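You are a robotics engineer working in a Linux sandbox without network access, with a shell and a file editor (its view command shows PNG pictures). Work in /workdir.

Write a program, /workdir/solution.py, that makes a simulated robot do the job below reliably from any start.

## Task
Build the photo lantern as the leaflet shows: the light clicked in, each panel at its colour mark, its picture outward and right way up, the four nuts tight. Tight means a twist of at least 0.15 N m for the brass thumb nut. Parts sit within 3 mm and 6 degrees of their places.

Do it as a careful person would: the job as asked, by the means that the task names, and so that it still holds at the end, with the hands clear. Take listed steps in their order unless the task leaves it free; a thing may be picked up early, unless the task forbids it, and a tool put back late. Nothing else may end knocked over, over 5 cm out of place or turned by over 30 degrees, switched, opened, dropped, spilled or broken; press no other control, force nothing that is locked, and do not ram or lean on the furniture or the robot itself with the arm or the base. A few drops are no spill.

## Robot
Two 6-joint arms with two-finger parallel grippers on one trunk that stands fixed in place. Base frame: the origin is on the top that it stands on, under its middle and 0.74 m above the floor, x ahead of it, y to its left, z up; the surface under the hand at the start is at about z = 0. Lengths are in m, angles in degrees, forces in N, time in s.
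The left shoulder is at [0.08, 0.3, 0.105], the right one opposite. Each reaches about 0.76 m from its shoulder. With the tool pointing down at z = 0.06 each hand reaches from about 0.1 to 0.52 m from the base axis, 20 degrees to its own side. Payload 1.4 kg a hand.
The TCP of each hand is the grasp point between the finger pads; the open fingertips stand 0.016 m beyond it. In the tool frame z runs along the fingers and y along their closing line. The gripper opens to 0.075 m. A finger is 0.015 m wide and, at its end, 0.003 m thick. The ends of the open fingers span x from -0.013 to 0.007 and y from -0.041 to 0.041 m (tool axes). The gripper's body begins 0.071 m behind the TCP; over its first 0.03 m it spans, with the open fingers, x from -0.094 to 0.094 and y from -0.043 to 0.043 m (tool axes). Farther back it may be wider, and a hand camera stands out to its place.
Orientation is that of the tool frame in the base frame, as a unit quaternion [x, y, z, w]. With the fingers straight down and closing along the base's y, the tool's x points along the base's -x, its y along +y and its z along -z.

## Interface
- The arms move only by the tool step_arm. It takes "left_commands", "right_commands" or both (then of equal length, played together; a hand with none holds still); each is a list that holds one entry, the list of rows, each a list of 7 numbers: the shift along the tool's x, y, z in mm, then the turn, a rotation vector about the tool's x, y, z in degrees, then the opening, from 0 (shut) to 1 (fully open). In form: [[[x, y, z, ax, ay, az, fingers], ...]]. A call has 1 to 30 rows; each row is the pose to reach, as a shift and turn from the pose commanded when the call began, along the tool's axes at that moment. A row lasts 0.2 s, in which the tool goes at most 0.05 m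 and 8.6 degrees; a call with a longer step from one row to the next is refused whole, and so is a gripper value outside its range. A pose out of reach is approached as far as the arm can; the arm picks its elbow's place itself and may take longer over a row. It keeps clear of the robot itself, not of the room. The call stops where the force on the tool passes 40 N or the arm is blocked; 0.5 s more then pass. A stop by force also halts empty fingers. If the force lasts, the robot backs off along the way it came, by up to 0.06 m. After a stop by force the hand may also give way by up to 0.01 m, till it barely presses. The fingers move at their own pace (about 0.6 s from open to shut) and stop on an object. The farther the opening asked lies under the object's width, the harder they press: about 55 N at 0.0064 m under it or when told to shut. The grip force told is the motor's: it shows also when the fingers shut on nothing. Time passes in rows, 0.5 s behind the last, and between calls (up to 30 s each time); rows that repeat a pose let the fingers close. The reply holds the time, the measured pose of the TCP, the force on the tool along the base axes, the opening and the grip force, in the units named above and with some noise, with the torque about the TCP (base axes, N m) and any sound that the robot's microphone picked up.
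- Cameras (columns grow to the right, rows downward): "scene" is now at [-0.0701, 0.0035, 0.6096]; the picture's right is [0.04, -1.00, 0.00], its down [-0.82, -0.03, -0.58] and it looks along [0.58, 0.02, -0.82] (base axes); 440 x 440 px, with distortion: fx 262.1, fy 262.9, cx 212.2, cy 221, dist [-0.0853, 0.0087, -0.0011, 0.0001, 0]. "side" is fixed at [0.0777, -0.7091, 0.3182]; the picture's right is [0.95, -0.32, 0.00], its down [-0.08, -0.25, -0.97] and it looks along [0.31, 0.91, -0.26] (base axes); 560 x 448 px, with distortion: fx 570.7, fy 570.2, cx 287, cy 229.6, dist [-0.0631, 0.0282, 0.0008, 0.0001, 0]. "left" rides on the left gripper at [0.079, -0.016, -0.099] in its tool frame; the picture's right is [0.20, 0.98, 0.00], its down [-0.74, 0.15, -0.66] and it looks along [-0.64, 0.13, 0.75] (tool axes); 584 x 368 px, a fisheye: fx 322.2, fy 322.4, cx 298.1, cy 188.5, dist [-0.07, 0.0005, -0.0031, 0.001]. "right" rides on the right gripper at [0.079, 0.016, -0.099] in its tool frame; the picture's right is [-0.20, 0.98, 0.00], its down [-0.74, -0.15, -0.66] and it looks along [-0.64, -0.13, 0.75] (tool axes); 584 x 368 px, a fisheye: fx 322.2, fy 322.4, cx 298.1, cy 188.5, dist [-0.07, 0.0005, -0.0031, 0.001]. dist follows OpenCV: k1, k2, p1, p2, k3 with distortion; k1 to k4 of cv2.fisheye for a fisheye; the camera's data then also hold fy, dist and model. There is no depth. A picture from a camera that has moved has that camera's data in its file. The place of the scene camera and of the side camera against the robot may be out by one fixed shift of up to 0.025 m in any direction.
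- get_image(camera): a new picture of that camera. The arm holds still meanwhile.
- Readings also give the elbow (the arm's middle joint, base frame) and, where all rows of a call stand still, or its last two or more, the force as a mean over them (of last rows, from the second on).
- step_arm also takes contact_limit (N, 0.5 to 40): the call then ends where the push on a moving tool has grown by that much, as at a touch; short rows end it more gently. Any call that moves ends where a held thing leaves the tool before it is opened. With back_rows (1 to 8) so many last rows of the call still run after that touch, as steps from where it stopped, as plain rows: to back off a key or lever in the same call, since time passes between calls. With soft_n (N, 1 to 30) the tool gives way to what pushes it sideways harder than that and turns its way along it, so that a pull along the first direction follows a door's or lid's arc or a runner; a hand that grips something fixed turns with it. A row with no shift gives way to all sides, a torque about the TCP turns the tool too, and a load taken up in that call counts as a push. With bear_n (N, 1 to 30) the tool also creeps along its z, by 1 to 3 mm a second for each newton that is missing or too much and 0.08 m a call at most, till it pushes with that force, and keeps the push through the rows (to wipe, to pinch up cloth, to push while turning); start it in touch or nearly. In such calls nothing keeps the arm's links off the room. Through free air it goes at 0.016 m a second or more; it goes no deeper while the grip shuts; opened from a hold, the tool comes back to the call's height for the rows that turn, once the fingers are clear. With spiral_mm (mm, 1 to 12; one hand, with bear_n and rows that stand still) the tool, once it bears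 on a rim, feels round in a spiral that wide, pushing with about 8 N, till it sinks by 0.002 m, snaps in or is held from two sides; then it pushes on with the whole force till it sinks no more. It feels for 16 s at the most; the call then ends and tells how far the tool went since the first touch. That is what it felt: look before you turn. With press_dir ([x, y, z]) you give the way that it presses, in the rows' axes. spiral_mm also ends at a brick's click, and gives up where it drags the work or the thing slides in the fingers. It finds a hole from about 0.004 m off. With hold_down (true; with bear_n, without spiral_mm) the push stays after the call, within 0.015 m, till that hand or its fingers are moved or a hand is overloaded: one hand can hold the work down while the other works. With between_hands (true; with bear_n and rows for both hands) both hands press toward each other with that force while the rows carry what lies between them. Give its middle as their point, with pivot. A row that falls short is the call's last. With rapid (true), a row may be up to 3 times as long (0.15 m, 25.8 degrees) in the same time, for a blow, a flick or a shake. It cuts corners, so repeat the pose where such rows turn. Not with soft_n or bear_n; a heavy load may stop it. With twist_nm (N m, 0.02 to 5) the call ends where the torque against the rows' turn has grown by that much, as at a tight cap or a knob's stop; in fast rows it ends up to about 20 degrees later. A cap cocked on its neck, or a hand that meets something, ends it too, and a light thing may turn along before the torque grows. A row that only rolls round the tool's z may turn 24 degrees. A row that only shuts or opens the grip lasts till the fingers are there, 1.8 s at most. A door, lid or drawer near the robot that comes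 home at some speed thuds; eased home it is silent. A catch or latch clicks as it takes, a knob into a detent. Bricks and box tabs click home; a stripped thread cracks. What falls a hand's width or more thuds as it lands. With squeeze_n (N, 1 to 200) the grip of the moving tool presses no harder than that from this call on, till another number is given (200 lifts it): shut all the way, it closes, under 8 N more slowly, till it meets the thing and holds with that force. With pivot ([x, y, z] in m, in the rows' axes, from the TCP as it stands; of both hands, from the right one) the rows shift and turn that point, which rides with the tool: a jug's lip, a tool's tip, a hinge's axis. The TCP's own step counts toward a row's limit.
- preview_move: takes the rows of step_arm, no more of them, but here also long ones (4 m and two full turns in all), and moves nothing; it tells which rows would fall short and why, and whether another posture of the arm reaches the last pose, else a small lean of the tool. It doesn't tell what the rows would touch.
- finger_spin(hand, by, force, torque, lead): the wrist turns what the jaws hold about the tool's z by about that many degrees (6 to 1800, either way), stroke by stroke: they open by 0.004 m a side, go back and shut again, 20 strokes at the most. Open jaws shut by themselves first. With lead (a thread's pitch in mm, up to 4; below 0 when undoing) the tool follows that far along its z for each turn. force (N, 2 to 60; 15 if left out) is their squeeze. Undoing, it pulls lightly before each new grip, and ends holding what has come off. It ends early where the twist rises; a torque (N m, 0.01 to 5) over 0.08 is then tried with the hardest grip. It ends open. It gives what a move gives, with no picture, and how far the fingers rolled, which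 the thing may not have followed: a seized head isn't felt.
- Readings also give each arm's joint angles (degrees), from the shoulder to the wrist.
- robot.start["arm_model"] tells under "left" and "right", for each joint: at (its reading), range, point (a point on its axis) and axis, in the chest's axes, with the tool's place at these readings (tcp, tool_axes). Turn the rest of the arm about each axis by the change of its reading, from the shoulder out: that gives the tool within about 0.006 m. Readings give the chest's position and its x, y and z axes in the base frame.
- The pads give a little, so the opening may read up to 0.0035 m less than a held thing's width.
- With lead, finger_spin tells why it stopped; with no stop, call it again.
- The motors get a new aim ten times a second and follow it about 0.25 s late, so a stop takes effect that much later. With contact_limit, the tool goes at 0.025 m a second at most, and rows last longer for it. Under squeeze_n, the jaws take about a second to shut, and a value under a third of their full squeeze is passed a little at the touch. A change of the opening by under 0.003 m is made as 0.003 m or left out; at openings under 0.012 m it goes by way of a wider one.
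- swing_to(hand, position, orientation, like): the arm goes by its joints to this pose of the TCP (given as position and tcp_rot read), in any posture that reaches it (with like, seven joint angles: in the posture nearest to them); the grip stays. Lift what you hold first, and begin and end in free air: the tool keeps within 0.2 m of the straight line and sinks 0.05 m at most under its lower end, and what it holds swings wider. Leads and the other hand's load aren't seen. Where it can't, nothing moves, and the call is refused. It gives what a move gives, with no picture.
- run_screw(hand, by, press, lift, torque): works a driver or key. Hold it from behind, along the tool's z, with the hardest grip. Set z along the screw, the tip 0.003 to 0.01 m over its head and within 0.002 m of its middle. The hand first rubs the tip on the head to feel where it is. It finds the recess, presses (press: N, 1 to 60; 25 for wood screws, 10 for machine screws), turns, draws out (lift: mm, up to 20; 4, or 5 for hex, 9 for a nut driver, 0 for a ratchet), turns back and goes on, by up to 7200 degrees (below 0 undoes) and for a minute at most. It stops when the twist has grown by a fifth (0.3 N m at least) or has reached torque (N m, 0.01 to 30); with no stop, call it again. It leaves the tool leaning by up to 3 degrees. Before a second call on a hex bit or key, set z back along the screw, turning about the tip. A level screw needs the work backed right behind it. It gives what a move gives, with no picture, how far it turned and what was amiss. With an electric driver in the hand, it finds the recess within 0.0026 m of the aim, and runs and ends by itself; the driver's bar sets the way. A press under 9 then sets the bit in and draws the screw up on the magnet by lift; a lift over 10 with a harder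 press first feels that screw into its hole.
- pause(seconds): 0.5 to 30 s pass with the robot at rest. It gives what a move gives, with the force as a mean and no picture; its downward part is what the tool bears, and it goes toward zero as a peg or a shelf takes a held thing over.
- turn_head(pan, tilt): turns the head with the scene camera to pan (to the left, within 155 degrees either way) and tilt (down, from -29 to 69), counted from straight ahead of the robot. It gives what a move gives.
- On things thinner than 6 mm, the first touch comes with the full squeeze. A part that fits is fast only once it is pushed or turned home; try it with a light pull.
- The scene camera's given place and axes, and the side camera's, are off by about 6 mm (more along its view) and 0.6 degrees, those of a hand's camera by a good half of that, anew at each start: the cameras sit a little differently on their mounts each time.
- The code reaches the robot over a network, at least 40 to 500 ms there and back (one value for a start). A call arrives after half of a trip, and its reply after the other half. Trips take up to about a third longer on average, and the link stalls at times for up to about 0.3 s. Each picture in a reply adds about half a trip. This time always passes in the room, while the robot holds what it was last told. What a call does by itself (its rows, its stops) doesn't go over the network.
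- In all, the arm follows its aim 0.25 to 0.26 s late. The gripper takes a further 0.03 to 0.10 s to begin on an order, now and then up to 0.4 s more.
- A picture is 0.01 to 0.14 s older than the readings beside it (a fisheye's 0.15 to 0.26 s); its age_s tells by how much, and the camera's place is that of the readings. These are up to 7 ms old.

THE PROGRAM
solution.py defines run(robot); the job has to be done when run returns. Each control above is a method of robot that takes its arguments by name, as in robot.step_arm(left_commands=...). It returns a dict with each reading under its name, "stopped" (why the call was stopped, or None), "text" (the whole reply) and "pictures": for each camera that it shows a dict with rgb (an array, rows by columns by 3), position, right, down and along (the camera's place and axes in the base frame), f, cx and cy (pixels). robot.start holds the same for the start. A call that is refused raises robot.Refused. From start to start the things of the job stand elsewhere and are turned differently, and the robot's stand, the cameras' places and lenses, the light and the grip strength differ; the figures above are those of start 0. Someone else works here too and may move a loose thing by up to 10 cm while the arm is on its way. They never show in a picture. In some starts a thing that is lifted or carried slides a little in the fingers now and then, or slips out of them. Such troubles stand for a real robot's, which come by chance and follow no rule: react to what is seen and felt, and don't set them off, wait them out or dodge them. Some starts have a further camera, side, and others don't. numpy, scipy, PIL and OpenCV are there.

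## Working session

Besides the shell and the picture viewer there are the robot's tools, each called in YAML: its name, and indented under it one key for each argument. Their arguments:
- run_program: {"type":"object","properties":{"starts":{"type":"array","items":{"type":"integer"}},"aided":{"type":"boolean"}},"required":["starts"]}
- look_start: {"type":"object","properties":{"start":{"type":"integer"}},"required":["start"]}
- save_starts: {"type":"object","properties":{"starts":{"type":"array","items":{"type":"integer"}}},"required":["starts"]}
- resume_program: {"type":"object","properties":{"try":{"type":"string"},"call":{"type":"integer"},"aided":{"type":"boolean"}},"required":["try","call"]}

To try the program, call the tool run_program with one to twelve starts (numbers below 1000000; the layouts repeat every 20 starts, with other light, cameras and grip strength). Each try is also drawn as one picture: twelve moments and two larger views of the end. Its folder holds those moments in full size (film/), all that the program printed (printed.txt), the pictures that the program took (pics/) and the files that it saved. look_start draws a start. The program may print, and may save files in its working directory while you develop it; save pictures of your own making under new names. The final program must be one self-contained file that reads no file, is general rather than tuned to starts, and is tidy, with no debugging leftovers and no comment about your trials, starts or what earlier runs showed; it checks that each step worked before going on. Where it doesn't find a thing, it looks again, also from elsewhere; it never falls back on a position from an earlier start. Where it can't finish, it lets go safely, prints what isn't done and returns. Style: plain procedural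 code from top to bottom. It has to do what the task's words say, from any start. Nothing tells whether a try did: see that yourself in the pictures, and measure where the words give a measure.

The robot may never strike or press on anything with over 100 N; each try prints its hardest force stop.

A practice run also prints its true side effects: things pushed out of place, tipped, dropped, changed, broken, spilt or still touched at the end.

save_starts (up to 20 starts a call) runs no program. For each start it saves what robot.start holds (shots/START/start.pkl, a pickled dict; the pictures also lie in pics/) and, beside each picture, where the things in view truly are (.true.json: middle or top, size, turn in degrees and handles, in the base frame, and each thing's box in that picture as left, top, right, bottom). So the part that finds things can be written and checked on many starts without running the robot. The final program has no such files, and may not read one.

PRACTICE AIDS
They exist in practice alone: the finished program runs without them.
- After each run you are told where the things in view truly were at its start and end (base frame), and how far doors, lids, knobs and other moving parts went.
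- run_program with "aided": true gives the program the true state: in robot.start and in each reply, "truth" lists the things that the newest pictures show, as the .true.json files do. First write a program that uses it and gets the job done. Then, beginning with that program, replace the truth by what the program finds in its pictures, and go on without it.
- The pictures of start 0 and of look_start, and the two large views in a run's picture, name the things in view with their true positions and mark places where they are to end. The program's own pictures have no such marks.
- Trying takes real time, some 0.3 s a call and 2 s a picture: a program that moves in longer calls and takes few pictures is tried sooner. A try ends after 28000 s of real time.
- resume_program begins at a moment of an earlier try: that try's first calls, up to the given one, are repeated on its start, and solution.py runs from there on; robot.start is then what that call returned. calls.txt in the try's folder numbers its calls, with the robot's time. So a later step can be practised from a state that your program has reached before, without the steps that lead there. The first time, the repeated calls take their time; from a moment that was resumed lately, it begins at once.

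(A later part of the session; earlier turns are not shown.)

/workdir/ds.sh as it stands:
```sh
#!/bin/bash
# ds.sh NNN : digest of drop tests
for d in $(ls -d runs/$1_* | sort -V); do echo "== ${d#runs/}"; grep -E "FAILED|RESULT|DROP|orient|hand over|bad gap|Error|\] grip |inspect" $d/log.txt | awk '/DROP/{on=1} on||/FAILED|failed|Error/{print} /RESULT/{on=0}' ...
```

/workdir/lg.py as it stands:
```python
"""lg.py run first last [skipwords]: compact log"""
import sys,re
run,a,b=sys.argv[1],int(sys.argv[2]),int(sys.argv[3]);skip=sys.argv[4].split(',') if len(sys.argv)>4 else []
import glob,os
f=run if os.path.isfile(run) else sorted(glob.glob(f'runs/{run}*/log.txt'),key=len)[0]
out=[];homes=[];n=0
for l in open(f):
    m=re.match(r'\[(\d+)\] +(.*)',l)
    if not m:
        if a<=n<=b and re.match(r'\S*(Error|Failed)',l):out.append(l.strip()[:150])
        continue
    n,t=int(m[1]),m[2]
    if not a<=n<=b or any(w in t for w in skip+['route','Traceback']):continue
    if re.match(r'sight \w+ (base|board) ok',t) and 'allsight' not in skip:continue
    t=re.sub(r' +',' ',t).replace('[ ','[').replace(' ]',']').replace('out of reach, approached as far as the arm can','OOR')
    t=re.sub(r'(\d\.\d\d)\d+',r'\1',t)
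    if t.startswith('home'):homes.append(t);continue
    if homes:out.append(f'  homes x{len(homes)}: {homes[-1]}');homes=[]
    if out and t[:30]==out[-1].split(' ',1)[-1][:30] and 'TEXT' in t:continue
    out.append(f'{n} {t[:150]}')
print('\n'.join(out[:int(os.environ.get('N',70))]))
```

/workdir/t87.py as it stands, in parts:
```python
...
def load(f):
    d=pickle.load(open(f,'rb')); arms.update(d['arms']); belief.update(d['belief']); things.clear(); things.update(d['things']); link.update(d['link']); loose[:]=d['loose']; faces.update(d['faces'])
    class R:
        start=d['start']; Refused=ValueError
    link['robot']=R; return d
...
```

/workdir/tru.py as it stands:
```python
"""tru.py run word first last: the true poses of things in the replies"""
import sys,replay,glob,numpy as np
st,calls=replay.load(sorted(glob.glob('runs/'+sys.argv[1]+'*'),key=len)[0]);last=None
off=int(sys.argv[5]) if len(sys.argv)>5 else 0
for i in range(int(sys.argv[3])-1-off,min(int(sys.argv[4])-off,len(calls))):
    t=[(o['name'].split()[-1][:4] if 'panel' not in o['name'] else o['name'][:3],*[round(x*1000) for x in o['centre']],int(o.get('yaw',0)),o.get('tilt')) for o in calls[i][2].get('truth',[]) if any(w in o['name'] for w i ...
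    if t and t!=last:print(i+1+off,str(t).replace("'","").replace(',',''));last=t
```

```bash
cd /workdir && cat t86.py | head -30; cat fake3.py; ./ds.sh 022 | cut -c1-220
```

```text
"""dumps the state at each find_fallen (first attempt) with its views: /workdir/fall/RUN_name.pkl"""
import sys
from replay import *
os.makedirs('fall',exist_ok=True)
for run in sys.argv[1:]:
    seen=set()
    def patch(g):
        old=g['fallen_poses']
        def fp(kind,gate,ways,views):
            name=sys._getframe(1).f_locals['name']
            if len(views)>1 and name not in seen:
                seen.add(name); print(run,name,g['DBG']['n'])
                vs=[({k:v for k,v in p.items() if k in('rgb','position','right','down','along','f','fy','cx','cy','dist','model','hand','n')},T,f) for p,T,f in views]
                pickle.dump(dict(name=name,views=vs,before=({'rgb':g['link']['before'][0]['rgb']},g['link']['before'][1]),truth=g['DBG']['truth'],arms=g['arms'],belief=g['belief'],things=g['things'],loose=g['loose'],faces=g['faces'],link={k:v for k,v in g['link'].items() if k not in('robot','before')},start=g['link']['robot'].start),open(f'/workdir/fall/{run}_{name.replace(" ","")}.pkl','wb'))
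                if run.startswith('027'): raise End()
            return old(kind,gate,ways,views)
        g['fallen_poses']=fp
    try: replay('runs/'+run,patch=patch)
    except Exception as e: print(run,repr(e)[:100])
"""fake3.py layout dump...: dry runs of the step for the dumped fallen posts"""
import sys,time
src=open('/workdir/fake.py').read(); exec(src[:src.index("r=R();g['run']")])
r=R(); g['link']['robot']=r; globals().update({k:v for k,v in g.items() if k not in('pick','press','R')})
find_kit(r); loose.extend(['light','roof',*NUTS]); survey('light')
import copy; keep=copy.deepcopy((arms,belief,things,r.T,r.q,r.a))
def insp(name,poses,least=0):
    T=place_of(name); put_loose(name,min(poses,key=lambda P:-abs(P[:3,2]@T[:3,2])+abs(P[2,3]-T[2,3])/99)); return True
g['inspect']=insp
td=g['touch_down']
def td2(name,goal):
    try: td(name,goal); log('  TD ok',carry(goal,things[name]['shape']['centre']).round(),round(tilt_of(goal)),round(heading(goal[:3,2])),tool(holder(name))[:3,2])
    except Failed as e: log('  TD',e,six(goal).round()); raise
g['touch_down']=td2
def stop(*a,**k): raise StopIteration
g['sink']=stop
for f in sys.argv[2:]:
    c=copy.deepcopy(keep); [(d.clear(),d.update(e)) for d,e in zip((arms,belief,things,r.T,r.q,r.a),c)]; tried.clear(); open('log.txt','w')
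    d=pickle.load(open('/workdir/fall/'+f,'rb')); name=d['name']; T=pickle.load(open('/tmp/P_'+f,'rb'))[0]
    mine=copy.deepcopy((belief,things)); belief.update(d['belief']); things.clear(); things.update(d['things'])
    poses={n:place_of(n) for n in things if n in POSTS or n in('light',)}
    belief.clear(); belief.update(mine[0]); things.clear(); things.update(mine[1])
    for n,P in poses.items(): put(n,P,np.ones(6))
    _,_,goal,fit_=[s for s in leaflet({}) if s[1]==name][0]
    put_loose(name,T); things[name]['fallen']=True; t=time.time()
    try: fit_(name,goal)
    except StopIteration: res='OK'
    except Failed as e: res='FAILED %s'%e
    print(f[:-4],carry(T,things[name]['shape']['centre']).round(),round(tilt_of(T)),round(heading(T[:3,2])),res,[l.split(name)[1].split()[0][:4]+l.split(name)[1].split()[1][0] for l in open('log.txt') if '] grip' in l],[' '.join(l.split()[3:5])[:10] for l in open('log.txt') if 'hand over' in l],'%.0fs'%(time.time()-t),flush=True)
    if os.environ.get('V'): print(''.join(l for l in open('log.txt') if 'hand over' in l or '] grip' in l))
== 022_start0
185 DROP panel|i0.|i0.|i0.99|210 F no way was found to hold |i0.99|212 F no way was found to hold |i1.|214 F no way was found to hold |i1.|216 F no way was found to hold |i0.99|218 F no way was found to hold |218 RESULT 
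246 DROP panel|i0.95|263 g0.67 right |277 F wasn't gripped|i0.83|280 g0.90 right |295 F the right arm was stopped: the held thing left the tool|i0.62|i0.|i0.87|318 g0.90 right |337 F wasn't gripped|i0.77|341 g0.90 right 
398 DROP panel|i1.|415 g0.37 left |424 F wasn't gripped|i0.61|i0.56|i0.92|446 g0.24 right |465 F wasn't gripped|i0.93|468 g0.26 right |487 F wasn't gripped|i0.92|490 g0.26 right |499 F wasn't gripped|i1.|502 g0.25 right 
531 DROP panel|i1.|547 g0.31 right |564 F the right arm was stopped: the force on the tool passed its li|i0.85|567 g0.30 left |584 F wasn't gripped|i0.98|588 g0.30 right |604 F the right arm was stopped: the force on the

== 022_start1
175 DROP panel|i0.71|194 F no way was found to hold |i0.54|i0.7|200 g0.22 left |203 F wasn't where it had been|i0.74|205 g0.31 left |207 F wasn't where it had been|i0.71|209 g0.34 left |211 F wasn't where it had been|i0.
238 F the right arm was stopped: the held thing left the tool|267 F wasn't gripped|322 DROP panel|i0.97|338 g0.90 right |361 orient [0. 0. 0. 0.]|369 orient [0. 0. 0. 0.]|377 orient [0. 0.08 0.07 0. ]|385 orient [0.97 0.
457 DROP panel|i1.|474 g0.97 right |491 orient [0. 0. 0. 0.]|501 orient [0. 0. 0.96 0. ]|501 hand over right 0.4|501 hand over right 1.0|512 hand over left 1.0|555 RESULT ok
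569 DROP panel|i1.|585 g0.90 left |601 orient [0. 0.02 0. 0. ]|609 orient [0.13 0.02 0. 0.67]|609 hand over left 1.0|649 F stuck on its way down|686 F stuck on its way down|715 F stuck on its way down|749 RESULT ok

== 022_start2
184 DROP panel|i0.98|200 g0.24 right |216 F wasn't gripped|i0.98|219 F no way was found to hold |i0.92|222 F no way was found to hold |i1.|225 F no way was found to hold |i1.|228 F no way was found to hold |228 RESULT fa
254 DROP panel|i0.56|i0.|i0.98|278 g0.26 right |284 F the right arm was stopped: the force on the tool passed its li|i0.97|287 g0.25 right |298 F wasn't gripped|i1.|301 g0.28 right |306 F the right arm was stopped: the f
351 DROP panel|i0.98|369 g0.30 right |383 F wasn't gripped|i0.|i0.|i1.|402 g1.0 right |418 orient [0. 0. 0. 0.96]|418 hand over right 0.4|418 hand over right 1.0|431 hand over left 1.0|470 RESULT ok
484 DROP panel|i1.|500 g0.26 left |515 F wasn't gripped|i1.|517 g0.26 right |530 F the right arm was stopped: the force on the tool passed its li|i0.99|534 g0.27 left |549 F wasn't gripped|i0.95|551 g0.18 right |565 F th

== 022_start4
161 DROP panel|i1.|166 g1.0 right |214 RESULT ok
239 DROP panel|i0.|i0.52|i0.79|271 g1.0 right |274 F wasn't where it had been|i0.8|276 g0.90 right |279 F wasn't where it had been|i0.|i0.81|285 g1.0 left |288 F wasn't where it had been|i0.65|i0.55|i0.96|308 g0.47 right
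405 DROP panel|i1.|421 g0.53 right |430 F wasn't gripped|i0.78|432 g0.78 right |448 orient [0. 0. 0.07 0. ]|456 orient [0. 0. 0.07 0.97]|456 hand over right 1.0|497 RESULT ok
511 DROP panel|i0.97|528 F no way was found to hold |i1.|530 F no way was found to hold |i0.94|532 F no way was found to hold |i0.92|534 F no way was found to hold |i0.93|536 F no way was found to hold |536 RESULT failed

== 022_start8
193 DROP panel|i1.|210 F no way was found to hold |i1.|212 F no way was found to hold |i1.|214 F no way was found to hold |i1.|216 F no way was found to hold |i1.|218 F no way was found to hold |218 RESULT failed
249 DROP panel|i0.98|267 g0.53 right |286 F wasn't gripped|i0.97|288 g0.70 left |312 orient [0. 0. 0. 0.01]|321 orient [0. 0.73 0.96 0.01]|321 hand over left 0.4|321 hand over left 1.0|339 hand over right 1.0|386 RESULT 
399 DROP panel|i0.7|418 g0.98 left |426 F wasn't gripped|i0.62|i0.5|i0.73|446 g0.63 right |459 bad gap 0.0|461 F wasn't gripped|i0.69|i0.83|468 g0.39 right |476 bad gap 0.0|478 F wasn't gripped|i0.68|i0.73|485 g0.30 righ
536 DROP panel|i0.98|554 g0.93 left |577 orient [0. 0. 0. 0.24]|586 orient [0. 0.66 0.26 0.24]|586 hand over left 1.0|629 RESULT ok

== 022_start10
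177 DROP panel|i0.77|195 F no way was found to hold |i0.79|198 F no way was found to hold |i0.76|200 F no way was found to hold |i0.85|203 g0.94 left |211 F wasn't gripped|i0.|i0.53|i0.94|238 g0.22 right |245 F the right
271 DROP panel|i1.|287 g0.28 right |306 F wasn't gripped|i0.|i0.|i1.|327 g0.26 right |339 F the right arm was stopped: the force on the tool passed its li|i0.65|i1.|346 g0.27 left |354 F wasn't gripped|i1.|358 g0.30 righ
398 F wasn't where it had been|470 DROP panel|519 F didn't go into its slots|565 F didn't go into its slots|610 F didn't go into its slots|659 F didn't go into its slots|659 RESULT failed
684 DROP panel|i0.79|701 g1.0 left |710 F wasn't gripped|i0.|i0.|i0.67|731 g1.0 right |741 F the right arm was stopped: the force on the tool passed its li|i0.98|743 g1.0 right |746 F wasn't where it had been|i0.53|i0.|i
```

```bash
cd /workdir && ls /tmp/P_* | wc -l; cat t87.py | cut -c1-260; cat > t89.py <<'E'
import pickle,glob,numpy as np
np.set_printoptions(suppress=True,precision=0)
for f in sorted(glob.glob('fall/022*')):
    d=pickle.load(open(f,'rb')); tr=d['truth']; b=[o for o in d['start']['truth'] if o['name']=='lantern base'][0]['centre']
    col={'0':'blue','1':'red','2':'yellow','3':'green'}
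    ps=[o for o in tr if 'panel' in o['name'] and (o['centre'][2]<.05 or (o.get('tilt') or 0)>10)]
    print(f[9:-4],b[:2],[(o['name'][:3],((np.array(o['centre'])-(*b[:2],0))*1000).round().tolist(),o.get('tilt'),o.get('yaw')) for o in ps])
print(ps[0])
E
python3 t89.py; grep -n -A16 "^def board_shape" src/shapes.py; grep -n -B2 -A40 "^FINGER_PROFILE" src/*.py | cut -d- -f3- | head -90
```

```text
35
import sys,pickle,glob,time,os
os.system('cd /workdir && ./mk.sh') if __name__=='__main__' and not os.environ.get('NOMK') else 0
exec(open('/workdir/solution.py').read().split("main = run")[0]); DBG['logfile']='/tmp/t87.log'
import dev
def load(f):
    d=pickle.load(open(f,'rb')); arms.update(d['arms']); belief.update(d['belief']); things.clear(); things.update(d['things']); link.update(d['link']); loose[:]=d['loose']; faces.update(d['faces'])
    class R:
        start=d['start']; Refused=ValueError
    link['robot']=R; return d
def true_of(d):
    kind=kind_of(d['name']); tr=[o for o in d['truth'] if kind in o['name'] and 'kit' not in o['name']]
    cs=[carry(from_robot(),np.array(o['centre'])*1000) for o in tr]
    if kind=='panel':
        o=min([o for o in d['start']['truth'] if 'panel' in o['name']],key=lambda o:np.hypot(*(carry(from_robot(),np.array(o['centre'])*1000)[:2]-STANDS[int(d['name'][-1])])))
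        o=[x for x in tr if x['name']==o['name']]
        return (carry(from_robot(),np.array(o[0]['centre'])*1000),o[0].get('tilt',0)) if o else (np.zeros(3),-1)
    known=[carry(place_of(n),things[n]['shape']['centre']) for n in things if kind_of(n)==kind and n!=d['name']]
    k=np.argmax([min(np.linalg.norm(c-x) for x in known) for c in cs]); return cs[k],tr[k].get('tilt',0)
def gate_of(d):
    pic,T,free=d['views'][0]; shape=KINDS[kind_of(d['name'])]['shape']; before,start=d['before']
    old=covered(pic,[(shape,T@start)]); changed=np.minimum(changes(pic,before),1-old)
    gate=np.maximum(changed,0.65*np.maximum(old,1-free)); rows,columns=np.nonzero(gate>.6)
    ways,eye=rays(pic,np.c_[columns,rows])@T[:3,:3],inv(T)[:3,3]; spots=eye+ways*(30-eye[2])/ways[:,2:]
    un=(changed[rows,columns]>.8)&(np.abs(spots[:,0]+30)<230)&(np.abs(spots[:,1])<420)
    return gate,ways,spots,un
if __name__=='__main__':
    ims=[]
    for f in sorted(glob.glob('fall/*%s*.pkl'%sys.argv[1])):
        d=load(f); kind=kind_of(d['name']); shape=KINDS[kind]['shape']; c,tilt=true_of(d); t=time.time()
        gate,ways,spots,un=gate_of(d)
        target=carry(fallen_poses(kind,gate,ways[un],d['views'][:1])[0],shape['centre']) if un.sum()>15 else carry(d['before'][1],shape['centre'])
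        off=np.linalg.norm(spots-target,axis=1); P=fallen_poses(kind,gate,ways[off<off.min()+65],d['views'])
        err=[np.linalg.norm(carry(X,shape['centre'])-c) for X in P]
        print(f[5:-4],'true',c.round(),tilt,'un',un.sum(),'first %.0f'%np.linalg.norm(target-c),'err',np.round(err[:3]),'min %.0f@%d'%(min(err),np.argmin(err)),'tilt %.0f'%tilt_of(P[0]),'%.0fs'%(time.time()-t),flush=True)
        pickle.dump(P,open('/tmp/P_'+f[5:],'wb')); row=[]
        for k,(p,V,_) in enumerate([d['views'][0]]+d['views'][:3]):
            if k==0: p=dict(p,rgb=np.dstack([gate*255]*3).astype(np.uint8))
            E=visible_pieces(p,shape,V@P[0],[]); cc=project(p,carry(V,c)); r=(75 if p['model']=='fisheye' else 65)*p['f']/np.linalg.norm(carry(V,c))+8
            im=dev.draw(p,[(E,V@P[0],(0,255,0))] if k>1 else [],66/r,(cc[0]-r,cc[1]-r,cc[0]+r,cc[1]+r)); o=np.zeros((132,132,3),np.uint8); im=im[:132,:132]; o[:im.shape[0],:im.shape[1]]=im
            if k==0: cv2.putText(o,f[14:-4],(2,12),0,.4,(255,255,0),1)
            row.append(o)
        ims+=(row+[row[0]*0]*3)[:4]
    dev.tile(ims,12)
start0_panel0 [0.333, 0.03] [('blu', [-27.0, -135.0, 19.0], 80, -108.0)]
start0_panel1 [0.333, 0.03] [('yel', [-16.0, -161.0, 23.0], 83, -101.0), ('gre', [1.0, -81.0, 29.0], 97, 130.0), ('blu', [-17.0, -111.0, 19.0], 80, -94.0)]
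start0_panel2 [0.333, 0.03] [('gre', [-19.0, -97.0, 26.0], 95, 132.0), ('blu', [-27.0, -136.0, 19.0], 81, -108.0)]
start0_panel3 [0.333, 0.03] [('red', [147.0, -244.0, 12.0], 90, -88.0), ('yel', [-16.0, -159.0, 23.0], 82, -100.0), ('gre', [-1.0, -81.0, 29.0], 98, 129.0), ('blu', [-11.0, -116.0, 20.0], 79, -92.0)]
start10_panel0 [0.333, -0.02] [('blu', [0.0, -7.0, 32.0], 90, -122.0)]
start10_panel1 [0.333, -0.02] [('gre', [-37.0, -219.0, 12.0], 90, 39.0), ('blu', [-13.0, 14.0, 41.0], 97, -158.0)]
start10_panel2 [0.333, -0.02] [('gre', [-26.0, -183.0, 12.0], 90, 22.0), ('blu', [-13.0, 14.0, 41.0], 97, -159.0)]
start10_panel3 [0.333, -0.02] [('red', [44.0, -154.0, 38.0], 70, -116.0), ('yel', [-26.0, -255.0, 22.0], 91, -8.0), ('gre', [-37.0, -219.0, 12.0], 90, 39.0), ('blu', [-32.0, -110.0, 64.0], 34, -176.0)]
start1_panel0 [0.283, 0.03] [('blu', [-22.0, 8.0, 63.0], 42, -154.0)]
start1_panel1 [0.283, 0.03] [('yel', [2.0, -76.0, 49.0], 53, -86.0), ('blu', [-9.0, 0.0, 52.0], 53, -180.0)]
start1_panel2 [0.283, 0.03] [('gre', [-74.0, -262.0, 25.0], 90, -88.0), ('blu', [-9.0, 0.0, 52.0], 52, 180.0)]
start1_panel3 [0.283, 0.03] [('red', [16.0, -237.0, 25.0], 91, -3.0), ('blu', [-9.0, 0.0, 52.0], 53, -180.0)]
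start2_panel0 [0.333, 0.08] [('blu', [-160.0, -105.0, 7.0], 92, -20.0)]
start2_panel1 [0.333, 0.08] [('yel', [12.0, -120.0, 24.0], 95, -28.0), ('gre', [-18.0, -209.0, 12.0], 90, -42.0), ('blu', [-167.0, -100.0, 2.0], 90, -26.0)]
start2_panel2 [0.333, 0.08] [('gre', [-38.0, -202.0, 12.0], 90, -38.0), ('blu', [-167.0, -100.0, 2.0], 90, -26.0)]
start2_panel3 [0.333, 0.08] [('red', [-114.0, 47.0, 11.0], 89, 177.0), ('gre', [-28.0, -214.0, 12.0], 90, -48.0), ('blu', [-167.0, -100.0, 2.0], 90, -26.0)]
start4_panel1 [0.333, -0.02] [('yel', [85.0, -130.0, 26.0], 90, 85.0)]
start4_panel2 [0.333, -0.02] [('gre', [10.0, 1.0, 44.0], 90, -91.0)]
start4_panel3 [0.333, -0.02] [('red', [169.0, -372.0, 2.0], 90, -179.0)]
start8_panel0 [0.333, 0.08] [('blu', [-37.0, -149.0, 19.0], 90, 138.0)]
start8_panel1 [0.333, 0.08] [('yel', [-32.0, -27.0, 64.0], 91, 90.0), ('blu', [-40.0, -148.0, 12.0], 90, 138.0)]
start8_panel2 [0.333, 0.08] [('gre', [-33.0, -119.0, 20.0], 96, 14.0), ('blu', [-37.0, -149.0, 19.0], 92, 138.0)]
start8_panel3 [0.333, 0.08] [('red', [6.0, -99.0, 27.0], 90, -97.0), ('yel', [-6.0, -3.0, 44.0], 90, 10.0), ('blu', [-40.0, -148.0, 12.0], 90, 138.0)]
{'name': 'red lantern panel', 'centre': [0.339, -0.019, 0.027], 'size': [0.077, 0.003, 0.088], 'yaw': -97.0, 'tilt': 90, 'foot_top_z': [0.024, 0.03]}
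18:def board_shape():
19-    shape = new_shape()
20-    add_outline(shape, rect(22.2, 0, 132.7, 317.5), MAT_TOP, DARK, 15)
21-    add_outline(shape, rect(0, 0, 67.9, 67.9), 17.9, DARK, 7, FAR)
22-    add_outline(shape, rect(0, 0, 67.9, 67.9), MAT_TOP, DARK, 7, NEAR)
23-    add_block(shape, rect(0, 0, 67.9, 67.9), MAT_TOP, 17.9)
24-    add_block(shape, rect(22, 0, 135, 320), 0, MAT_TOP - 0.3)
25-    for x, y in STANDS:
26-        add_block(shape, rect(x, y, 8, 30), MAT_TOP, 24)
27-    for x, y in PINS:
28-        add_block(shape, rect(x, y, 2, 2), MAT_TOP, 28)
29-    return shape
30-
31-
32-def room_shape():
33-    """The table, and the space that the leaflet takes behind the board."""
34-    shape = new_shape()
POST_HEIGHT, PANEL_HEIGHT, NUT_HEIGHT, NUT_WIDTH, ROOF_PLATE = 91.0, 87.7, 17.0, 22.9, 5.0
# A finger from its tip back: z, x of its sloping edge, y of its pad and y of its back.
0.15, 2.8), (0.5, -18.7, 0, 5.3), (-12.5, -30.4, 0.75, 7.65),
                           (-29.5, -46.1, 1.85, 14.75), (-44.5, -60, 2.8, 21)])
FINGER_FRONT = 5.5


def board_shape():
    shape = new_shape()
    add_outline(shape, rect(22.2, 0, 132.7, 317.5), MAT_TOP, DARK, 15)
    add_outline(shape, rect(0, 0, 67.9, 67.9), 17.9, DARK, 7, FAR)
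    add_outline(shape, rect(0, 0, 67.9, 67.9), MAT_TOP, DARK, 7, NEAR)
    add_block(shape, rect(0, 0, 67.9, 67.9), MAT_TOP, 17.9)
    add_block(shape, rect(22, 0, 135, 320), 0, MAT_TOP - 0.3)
    for x, y in STANDS:
        add_block(shape, rect(x, y, 8, 30), MAT_TOP, 24)
    for x, y in PINS:
        add_block(shape, rect(x, y, 2, 2), MAT_TOP, 28)
    return shape


def room_shape():
    """The table, and the space that the leaflet takes behind the board."""
    shape = new_shape()
    add_block(shape, rect(0, 0, 900, 900), -30, -0.5)
    add_solid(shape, [(x, y, z) for x, z in ((174, 0), (310, 300), (480, 0)) for y in (-300, 300)])
    return shape


def robot_shape():
    """In the robot's frame: the space round its feet and its mast that it keeps its hands out of."""
    shape = new_shape()
    for y, radius, height in ((300, 80, 140), (-300, 80, 140), (0, 48, 600)):
        add_block(shape, ring(60 * abs(y) / 300, y, radius, 12), 0, height)
    return shape


def base_shape(roofed=False):
    """Under the roof little is seen of it but the ends of its rods, which then get more edges."""
    shape = new_shape()
    for colour, yaw in SIDES.items():
        add_outline(shape, rect(55.4, 0, 5.45, 23.9) @ turn(yaw)[:2, :2].T, 26.3, TINTS[colour])
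    add_outline(shape, rect(0, 0, 59.55, 59.55), BASE_TOP, WARM, 7, FAR)
```

```bash
cd /workdir && cp -r src src_v8 && cat src/arm.py | sed -n 60,200p; grep -n -A32 "^def observe" src/est.py; cat src/steps.py
```

```text
    """Shift of a point of the tool (mm) and its turn (degrees) for each degree of each joint."""
    T, points, axes = chain(hand, q)
    return np.vstack([np.radians(np.cross(axes, carry(T, tip) - points)).T, axes.T])


def difference(T, now):
    return np.r_[T[:3, 3] - now[:3, 3], rvec(T[:3, :3] @ now[:3, :3].T)]


def solve(hand, forward, T, q):
    """Joint angles near q at which forward(q) is T, and their margin to the joints' ends."""
    q = np.array(q, float)
    weight = np.array([1, 1, 1, 3, 3, 3])
    for _ in range(25):
        miss = difference(T, forward(q)) * weight
        if np.abs(miss).max() < 0.01:
            limits = arms[hand]["limits"]
            return q, np.minimum(q - limits[:, 0], limits[:, 1] - q).min()
        J = jacobian(hand, q) * weight[:, None]
        step = np.linalg.solve(J.T @ J + 1e-3 * np.eye(6), J.T @ miss)
        q += step * min(1, 25 / np.abs(step).max())
    return q, -180.0


def note_joints(hand, q):
    """Takes in joint readings; behind each, the link stays put until its play is used up."""
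    arms[hand]["q"] = q
    arms[hand]["slack"] = np.clip(arms[hand]["slack"], q - BACKLASH, q + BACKLASH)


def note_reply(reply):
    """Blends the rounded readings of the tool's pose and of the joints."""
    weight = np.array([14, 14, 14, 28, 28, 28])
    for hand in HANDS:
        q = np.array(reply[hand + "_joint angles"])[JOINTS]
        J = jacobian(hand, q) * weight[:, None]
        miss = difference(read_pose(reply, hand), chain(hand, q)[0]) * weight
        note_joints(hand, q + np.linalg.solve(J.T @ J + 25 ** 2 * np.eye(6), J.T @ miss))
        arms[hand]["gap"] = reply[hand + "_opening"] * 1000
        arms[hand]["force"] = np.array(reply[hand + "_contact_force"])
        arms[hand]["torque"] = np.array(reply[hand + "_ft_torque"])
    sounds = " ".join(line for line in reply["text"].splitlines() if line.startswith("heard"))
    link["snapped"] |= "snap" in sounds or "click" in sounds
    return reply


def take_up_aim(hand):
    """After a stop the commanded pose is unknown, so it is set anew to where the arm is."""
    arm = arms[hand]
    arm["aim"], arm["goal"] = arm["q"].copy(), arm["q"].copy()
    T = chain(hand, arm["aim"])[0]
    try:
        note_reply(link["robot"].swing_to(hand=hand, position=(T[:3, 3] / 1000).tolist(),
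                                          orientation=Rotation.from_matrix(T[:3, :3]).as_quat().tolist(),
                                          like=np.insert(arm["aim"], 2, 0).tolist()))
    except link["robot"].Refused:
        arm["aim"] = arm["q"] + arm["sag"]
    log("   took up aim", arm["aim"] - arm["q"])  #DBG


def play(hand, aims, jaws=None, **options):
    """Sends joint aims as rows, with one opening (mm) or one for each row."""
    arm = arms[hand]
    jaws = np.broadcast_to(arm["jaws"] if jaws is None else jaws, len(aims))
    while len(aims):
        back = inv(chain(hand, arm["aim"])[0])
        moves = np.array([six(back @ chain(hand, q)[0]) for q in aims[:30]])
        turns = np.r_[np.linalg.norm(np.diff(moves[:, 3:], axis=0), axis=1), np.inf]
        n = 1 + np.argmax(turns > (25 if options.get("rapid") else 8.5))
        part, aims, gaps, jaws = aims[:n], aims[n:], jaws[:n], jaws[n:]
        rows = np.c_[moves[:n], np.clip(gaps / OPEN, 0, 1)].tolist()
        try:
            reply = link["robot"].step_arm(**{hand + "_commands": [rows]}, **options)
        except link["robot"].Refused as reason:
            arm["goal"] = arm["aim"] - arm["sag"]
            raise Failed("a move of the %s arm was refused: %s" % (hand, reason))
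        held_back = arm["aim"] - arm["q"]
        held_back -= np.clip(held_back, -3 * FRICTION, 3 * FRICTION)
        for q in part[:-1]:
            note_joints(hand, np.clip(arm["q"], q - held_back - FRICTION, q - held_back + FRICTION))
        note_reply(reply)
        arm["aim"], arm["jaws"] = np.array(part[-1]), gaps[-1]
        log_reply(hand, reply)  #DBG
        if reply["stopped"] or "out of reach" in reply["text"]:
            take_up_aim(hand)
            raise Failed("the %s arm was stopped: %s" % (hand, reply["stopped"] or "out of reach"))


def in_rows(hand, start, aims, shift=40.0, spin=7.5):
    """The aims, with others put between them wherever a step is too long for one row."""
    rows, before = [], chain(hand, start)[0]
    for q in aims:
        after = chain(hand, q)[0]
        step = difference(after, before)
        n = int(max(np.linalg.norm(step[:3]) / shift, np.linalg.norm(step[3:]) / spin)) + 1
        rows += list(np.linspace(start, q, n + 1)[1:])
        start, before = q, after
    return rows


def lead_along(hand, path):
    """Aims that take the joints along a path, leading each by its play and by what friction and load hold it back."""
    arm = arms[hand]
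    last = arm["goal"]
    lead = np.clip(arm["aim"] - last - arm["sag"], -FRICTION, FRICTION)
    trail = first_trail = arm["slack"] - arm["q"]
    aims = []
    for q in path:
        lead = np.clip(lead + 2 * (q - last), -FRICTION, FRICTION)
        trail = np.clip(trail - 2 * (q - last), -BACKLASH, BACKLASH)
        arm["goal"], last = q + first_trail - trail, q
        aims.append(np.clip(arm["goal"] + lead + arm["sag"], arm["limits"][:, 0] + 0.3, arm["limits"][:, 1] - 0.3))
    return aims


def follow(hand, path, jaws=None):
    play(hand, in_rows(hand, arms[hand]["aim"], lead_along(hand, path + path[-1:])), jaws)


def learn_sag(hand, gain=0.6):
    """After a move through free air: what the joints still lack is put down to the load."""
    arm = arms[hand]
    arm["sag"] += gain * np.clip(arm["goal"] - arm["q"], -1, 1)


def falls_short(hand, aims, gap):
    """Asks the robot which of these joint aims, 30 at most, it wouldn't reach, as its own body is in the way."""
    back = inv(chain(hand, arms[hand]["aim"])[0])
    rows = np.array([[*six(back @ chain(hand, q)[0]), np.clip(gap / OPEN, 0, 1)] for q in aims])
    try:
        text = link["robot"].preview_move(**{hand + "_commands": [rows.tolist()]})["text"]
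    except link["robot"].Refused:
        return []
    if "would meet" in text: log("   preview", text[:150])  #DBG
    return [int(row) - 1 for row in re.findall(r"\d+", text.split("(")[0]) if "would meet" in text]


def set_jaws(hand, gap, **options):
    play(hand, [arms[hand]["aim"]] * 3, gap, **options)


249:def observe(hands, *names, doubt=None):
250-    """Takes pictures, finds the cameras' places from the board and the base, and then sights the named things.
251-
252-    The first of them may have moved by doubt; tells how well that one was seen."""
253-    pics = [look(hand) for hand in hands]
254-    for name in ("board", "base"):
255-        for pic in pics:
256-            sight([pic], name)
257-    for name in names[1:]:
258-        sight(pics, name)
259-    return sight(pics, names[0], doubt) if names else None
260-
261-
# ---------------------------------------------------------------- the steps of the leaflet

def on_base(T, height=0.0):
    return place_of("base") @ lifted(T, height)


def back_off(name, T):
    """Lifts the held thing clear after a miss, which may have shifted the base."""
    glide(holder(name), holding(name, lifted(T, 9)))
    loosen("base", BASE_PLAY)


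def sits(name, goal, play=2.0):
    """Whether a part that was left at its goal is seen there, with both cameras or from other places."""
    if name not in things or holder(name) or np.hypot(*off_goal(name, on_base(goal))[:2]) > 6:
        return False
    middle = things[name]["shape"]["centre"]
    for hand in (None, *nearest_hands(goal[:3, 3])):
        put(name, on_base(goal), KINDS[kind_of(name)]["seat"], middle=middle)
        if hand:
            rest(other(hand))
            go_and_watch(hand, carry(on_base(goal), 1.7 * middle), [name])
        seen = observe([hand] if hand else HANDS, name, doubt=doubt_of(name, (0.1, 0.1, 8, 0.2, 0.2, 0.2)))
        off = difference(place_of(name), on_base(goal))
        log("PLACED", name, seen, off)  #DBG
        if seen and np.abs(off[:2]).max() < 2.5 and -play - 1 < off[2] < play and np.abs(off[3:5]).max() < 4:
            return True
    return False


def fit_light(name, goal):
    def grips_for(start):
        return [(hand, grip((0, 0, 15.5), yaw, lean), pose((0, 0, BASE_TOP), turn(end - yaw)))
                for lean in (15, 22, 30, 38) for hand in nearest_hands(start[:3, 3]) for end in range(-180, 180, 15)
                for yaw in bearing(hand, start[:3, 3]) + np.array([0, -40, 40]) - rvec(start)[2]
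                if abs(wrap(end - bearing(hand, (0, 0)))) < 80]

    take(name, grips_for, 115, ("board", "base"))
    hand, goal = holder(name), things[name]["goal"]
    travel(hand, holding(name, on_base(goal, 115)))
    check_hold(name)
    sight([look(hand)], name, doubt_of(name, SLIDE))
    glide(hand, holding(name, on_base(goal, CARRY)))
    go_and_watch(other(hand), (0, 0, 45), [name, "base"])
    measure_held(name)
    if sink(name, lambda: on_base(goal, RING_TOP - BASE_TOP), [(0, 0, 0)], (0.5, 0.5), 5) < 0.9:
        wiggle(name, on_base(goal, -1), 2.5, 1.5)
    let_go(name, (1, 1, 1, 1, 1, 0.1), 22, 7)
    log("light", difference(place_of("light"), on_base(goal)))  #DBG
    click_light(hand, pose(on_base(goal, 25.5)[:3, 3], tool(hand)))


def click_light(hand, top):
    """Presses the top of the light with the shut fingers until it clicks."""
    tip = np.array([0, 0, FINGER_PROFILE[0, 0]])
    top = top @ pose(-tip)
    for _ in range(3):
        glide(hand, lifted(top, 14), jaws=6)
        learn_sag(hand)
        glide(hand, lifted(top, -3), 4)
        for force in (12, 19, 25, 30, 34):
            if link["snapped"] or np.linalg.norm(difference(tool(hand), top)[:3]) > 3 + force / 2:
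                break
            try:
                press(hand, tip, force, 3)
            except Failed:
                break
            log("   press", force, difference(tool(hand), top), arms[hand]["force"])  #DBG
        ease(hand)
        if link["snapped"]:
            break
    glide(hand, lifted(top, 30), 8)
    draw_off(hand, 70, 40)
    loosen("base", BASE_PLAY)
    if not link["snapped"]:
        raise Failed("the light didn't click in")


def fit_post(name, goal):
    entry = ROD_TOP - FLOOR
    options = [(hand, grip((0, 0, height), yaw, lean), goal @ pose(R=turn(end - yaw)))
               for lean in (22, 28, 34, 40, 46) for height in (64, 54) for hand in HANDS
               for yaw in (0, -90, 90, 180) for end in (0, -90, 90)]
    if things[name].get("fallen"):
        right_up(name, options, entry + CARRY, ("base",))
    elif not holder(name):
        hand, G, things[name]["goal"] = choose_grip(name, options, entry + CARRY, ("base",))
        pick(hand, name, G)
    goal = things[name]["goal"]
    bring(name, on_base(goal), entry, ["base"])
    enter(name, lambda: on_base(goal, entry), [(0, 0, 0)], (0.7, 0.7), 8, 3.5)
    lower(name, on_base(goal))
    let_go(name, (0.6, 0.6, 2, 0.3, 0.3, 1.5), 75)


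def slots_for(goal):
    """The two posts at a panel's goal, and the panel's pose with its foot level in the mouths of their slots."""
    posts, mouths = [], []
    for y in (-45, 45):
        rod = carry(on_base(goal), (0, y, 0))
        posts.append(min(POSTS, key=lambda post: np.linalg.norm(place_of(post)[:3, 3] - rod)))
        T = place_of(posts[-1])
        inward = np.round(T[:3, :3].T @ on_base(goal)[:3, 1] * -np.sign(y))
        mouths.append(carry(T, inward * 8 + (0, 0, POST_HEIGHT)))
    along = mouths[1] - mouths[0]
    return posts, pose((mouths[0] + mouths[1]) / 2, turn(np.degrees(np.arctan2(-along[0], along[1]))))


def stand_and_regrip(name, G):
    """Stands the held panel on the mat between the loosened fingers, and takes it again with the grip G."""
    hand = holder(name)
    around, grips = fixtures(), (inv(in_holder(name)), G)
    spots = [np.array([x, y * SIDE_OF[hand], MAT_TOP])
             for y in (125, 165, 205, 245, 285, 95) for x in (-30, -65, 0, 60)]
    best = (0.25, None)
    for spot in spots:
        for off in (0, 30, -30, 60, -60):
            T = pose(spot, turn(bearing(hand, spot) + off - heading(G[:3, 2])))
            edge = carry(T, [(0, y, 6) for y in range(-38, 39, 4)])
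            room = min(distance(carry(inv(place), edge), shape) + 20 * (key in ("board", "room"))
                       for key, (shape, place) in around.items())
            if room > 20 and best[0] < 1:
                stops = [lifted(T, height) @ each for height in (0, 30) for each in grips]
                best = max(best, (ease_at(hand, stops, 8, around, (), best[0]), T), key=lambda pair: pair[0])
    if best[1] is None:
        raise Failed("no place was found to stand the %s" % name)
    log("stand", best[0], six(best[1]))  #DBG
    touch_down(name, best[1])
    ease(hand)
    put(name, place_of(name), (1, 1, 1, 1, 1, 1))
    set_jaws(hand, 8)
    glide(hand, place_of(name) @ G, 2)
    learn_sag(hand)
    set_jaws(hand, 0)
    if arms[hand]["gap"] < 0.8:
        raise Failed("the %s fell over" % name)
    take_hold(hand, name, carry(G, PAD))
    loosen(name, doubt_of(name, SLIDE / 3))
    draw_off(hand, 28)


def take_panel(name, goal, fall, posts):
    """Takes a panel from its stand; where no one grip suits both the stand and the slots, it is changed on the way."""
    grips = [(hand, grip((0, 0, PANEL_HEIGHT - depth), yaw, first), grip((0, 0, PANEL_HEIGHT - depth), yaw, last))
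             for first, last in [(lean, lean) for lean in (24, 30, 36, 42, 48)]
             + [(first, last) for first in (28, 20, 10) for last in (38, 44, 50, 55)]
             for depth in (16, 24) for hand in HANDS[::-1] for yaw in (90, -90)]
    options = [(hand, G, goal @ later @ inv(G)) for hand, G, later in grips]
    hand, G, end = choose_grip(name, options, fall, ("base", *posts))
    pick(hand, name, G)
    if not np.allclose(end, goal):
        stand_and_regrip(name, inv(goal) @ end @ G)


def fit_panel(name, goal):
    """One corner goes into its slot first, well short of the slot's back; pushed there, it lets the other in."""
    things[name]["goal"] = goal
    entry = POST_TOP - BASE_TOP
    posts = slots_for(goal)[0]
    if things[name].get("fallen"):
        options = [(hand, grip((0, 0, PANEL_HEIGHT - 16), yaw, lean), goal)
                   for lean in (30, 36, 42, 48, 55) for hand in HANDS for yaw in (90, -90)]
        right_up(name, options, entry + CARRY, ("base", *posts))
    elif not holder(name):
        take_panel(name, goal, entry + CARRY, posts)
    hand = holder(name)
    bring(name, on_base(goal), entry, posts)
    near = -np.sign(in_holder(name)[2, 1])
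    corner = np.array([0, near * 38.4, 0])

    def tilted(inward, height, tilt):
        at_corner = pose(corner + (0, -near * inward, height), rot((-near * tilt, 0, 0)))
        return slots_for(goal)[1] @ at_corner @ pose(-corner)

    for attempt in range(5):
        depth = sink(name, lambda: tilted(1.3, 0, 4.5), [corner, -corner], [(0.3, 0.9), (0.6, 9)], 4.5, posts)
        if depth < 2.5 and attempt:
            wiggle(name, tilted(1.3, -4.5, 4.5), (2.5, 0.5, 0), 0)
            depth = -off_goal(name, tilted(1.3, 0, 4.5), corner)[2]
        if depth > 2.5:
            glide(hand, holding(name, tilted(-1.5, -5, 4.5)), 1)
            log("   pushed", difference(place_of(name), tilted(0, -5, 4.5)), arms[hand]["force"])  #DBG
            follow(hand, [need(hand, holding(name, tilted(-1.5, -5 - k * 0.5, 4.5 - k * 0.5))) for k in range(1, 10)])
            for spin in (0, 2, 3.5):
                if spin:
                    wiggle(name, tilted(-1.5, -7, 0), (0.5, 1, 0), spin, corner)
                depth = -off_goal(name, tilted(0, 0, 0), -corner)[2]
                log("   second", spin, depth, difference(place_of(name), tilted(0, 0, 0)), arms[hand]["force"])  #DBG
                if depth > 5:
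                    break
            if depth > 5:
                break
        back_off(name, tilted(1.3, 0, 4.5))
        for post in posts:
            loosen(post, (0.5, 0.5, 0, 0.3, 0.3, 1.5))
    else:
        raise Failed("the %s didn't go into its slots" % name)
    measure_held(name, posts)
    lower(name, on_base(goal))
    let_go(name, (0.6, 0.6, 2, 0.3, 0.3, 1.5), 50)
    for post in posts:
        loosen(post, (0.5, 0.5, 0, 0.3, 0.3, 1.5))


def fit_roof(name, goal):
    entry = ROD_TOP - POST_TOP
    take(name, lambda start: [(hand, grip((0, 0, 29), yaw, lean), goal @ pose(R=turn(end)))
                              for lean in (18, 26, 34) for hand in HANDS
                              for yaw in bearing(hand, start[:3, 3]) + ASIDE[:7] - rvec(start)[2]
                              for end in (0, 90, 180, 270) if abs(wrap(end + yaw - bearing(hand, (0, 0)))) < 50],
         entry + CARRY, ("base",))
    goal = things[name]["goal"]
    bring(name, on_base(goal), entry, ["base"])
    enter(name, lambda: on_base(goal, entry), np.c_[RODS, np.zeros(4)], (0.9, 0.9), 9, 5)
    lower(name, on_base(goal))
    let_go(name, (0.6, 0.6, 2, 0.3, 0.3, 1.5), 35)
    things["base"]["shape"] = base_shape(roofed=True)
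```

```bash
cd /workdir && cat dumpat.py src/exp40.py; python3 tru.py 026_start125 panel 255 330 | tail -4 | cut -c1-400; N=30 python3 lg.py 026_start125 255 330 "retake,CHECKP,route,home,board,base,sight,spots" | cut -c1-170 | head -30; grep -n "^STIFFNESS\|^FRICTION\|^BACKLASH" src/*.py; grep -n -A26 "^def arm_parts" src/*.py | cut -d- -f3-
```

```text
"""dumpat.py run call: replays a try up to the first failure at or after that call and keeps the state for a resume"""
import sys
from replay import *
run,at=sys.argv[1],int(sys.argv[2]); keep={}
def patch(g):
    old,rp=g['regroup'],g['read_panels']
    def read(): keep['panels']=rp(); return keep['panels']
    def rg(name):
        if g['DBG']['n']<at: return old(name)
        pickle.dump(dict(faces=g['faces'],loose=g['loose'],arms=g['arms'],belief=g['belief'],things=g['things'],link={k:v for k,v in g['link'].items() if k!='robot'},n=g['DBG']['n'],name=name,panels=keep['panels'],tried=g['tried'],start=g['link']['robot'].start),open('/workdir/resume.pkl','wb')); print('resume at',g['DBG']['n'],name); raise End()
    g['regroup'],g['read_panels']=rg,read
replay('runs/'+run,patch=patch)
def main(robot):
    c=pickle.load(open('/workdir/resume.pkl','rb')); restore(robot,'/workdir/resume.pkl'); robot.start=c['start']
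    steps=leaflet(c['panels']); steps=steps[[s[1] for s in steps].index(c['name']):][:2]
    regroup(c['name']); old=place
    def first(name,goal,fit,again): return old(name,goal,fit,again or name==c['name'])
    globals()['place']=first
    try:
        for s in steps: insist(*s[1:]); log('RESULT',s[0],'ok')
    except Failed as e: log('RESULT failed',e)
    stand_down()
255 [(red 375 -230 54 -90 2) (yel 309 -122 54 -90 2) (gre 309 -230 54 -90 2) (blu 375 -122 54 -90 2)]
259 [(red 375 -230 54 -90 2) (yel 309 -122 54 -90 2) (gre 309 -230 54 -90 2) (blu 376 -122 54 -90 2)]
260 [(red 375 -230 54 -90 2) (yel 309 -122 54 -90 2) (gre 309 -230 54 -90 2) (blu 375 -122 80 -90 2)]
262 [(red 375 -230 54 -90 2) (yel 308 -122 54 -90 5) (gre 309 -230 54 -90 2) (blu 356 -121 26 -90 90)]
258 arrived [-1.28 -0.8 0.83 -0.25 -0.03 -0.3]
259 held at [-2.33 -0.65 6.62] gap 2.2 [0. -0.13 0.16]
260 stand 1.0 [-30. -125. 10. 0. 0. 167.25]
262 TEXT ['stopped in row 4 (right hand): the held thing left the tool; the commanded pose is now the measured one']
263 took up aim [-0.05 -0.04 0. -0.01 -0.01 -0.02]
263 FAILED the right arm was stopped: stopped in row 4 (right hand): the held thing left the tool; the commanded pose is now the measured one
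263 LOST panel 0
263 watch right ['panel 0'] [-52.25 -0.49 14. 193.31]
266 inspect panel 0 0 0.0 [0. 0. 0. 0.]
268 watch left ['panel 0'] [-81.84 -111.96 42. 193.31]
272 inspect panel 0 3 0.0 [0.62 0. 0. 0.]
277 scene 0.66 [-0.08 -0.13 0.07 0.09 0.07 0.03]
AttributeError: 'float' object has no attribute 'round'
src/arm.py:8:BACKLASH = np.array([0.13, 0.02, 0.01, 0.01, 0.06, 0.02])
src/arm.py:9:FRICTION = np.array([0.2, 0.3, 0.2, 0.22, 0.22, 0.22])
src/arm.py:11:STIFFNESS = np.array([1.3, 1.3, 1.3, 0.14, 0.14, 0.14])
src/est.py:122:def arm_parts(hand, q, gap):
    """The shapes and poses of an arm's fingers, wrist, camera, last joints and forearm."""
    T = tool_at(hand, q)
    joints = carry(from_robot(), chain(hand, q)[1])
    balls = [joints[4], joints[3], (2 * joints[3] + joints[2]) / 3, (joints[3] + 2 * joints[2]) / 3]
    parts = [(CAMERAS[hand], T), (WRIST, T)] + [(FINGERS[s], T @ pose((0, s * gap / 2, 0))) for s in (1, -1)]
    return parts + [(JOINT, pose(ball)) for ball in balls]


def blockers_for(hand, q=None):
    """Everything that can stand in the way of a hand's camera, by name, posed in that camera."""
    q = arms[hand]["q"] if q is None else q
    T = tool_at(hand, q)
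    parts = arm_parts(hand, q, arms[hand]["gap"])[1:4]
    parts += arm_parts(other(hand), arms[other(hand)]["q"], arms[other(hand)]["gap"])
    parts = dict(enumerate(parts))
    for name, thing in things.items():
        if name not in BOUNDS:
            parts[name] = (thing["shape"], T @ in_holder(name) if thing["hand"] == hand else place_of(name))
    back = inv(T @ mount_of(hand))
    return {name: (shape, back @ T) for name, (shape, T) in parts.items()}


def all_but(parts, *names):
    return [part for name, part in parts.items() if name not in names]
```

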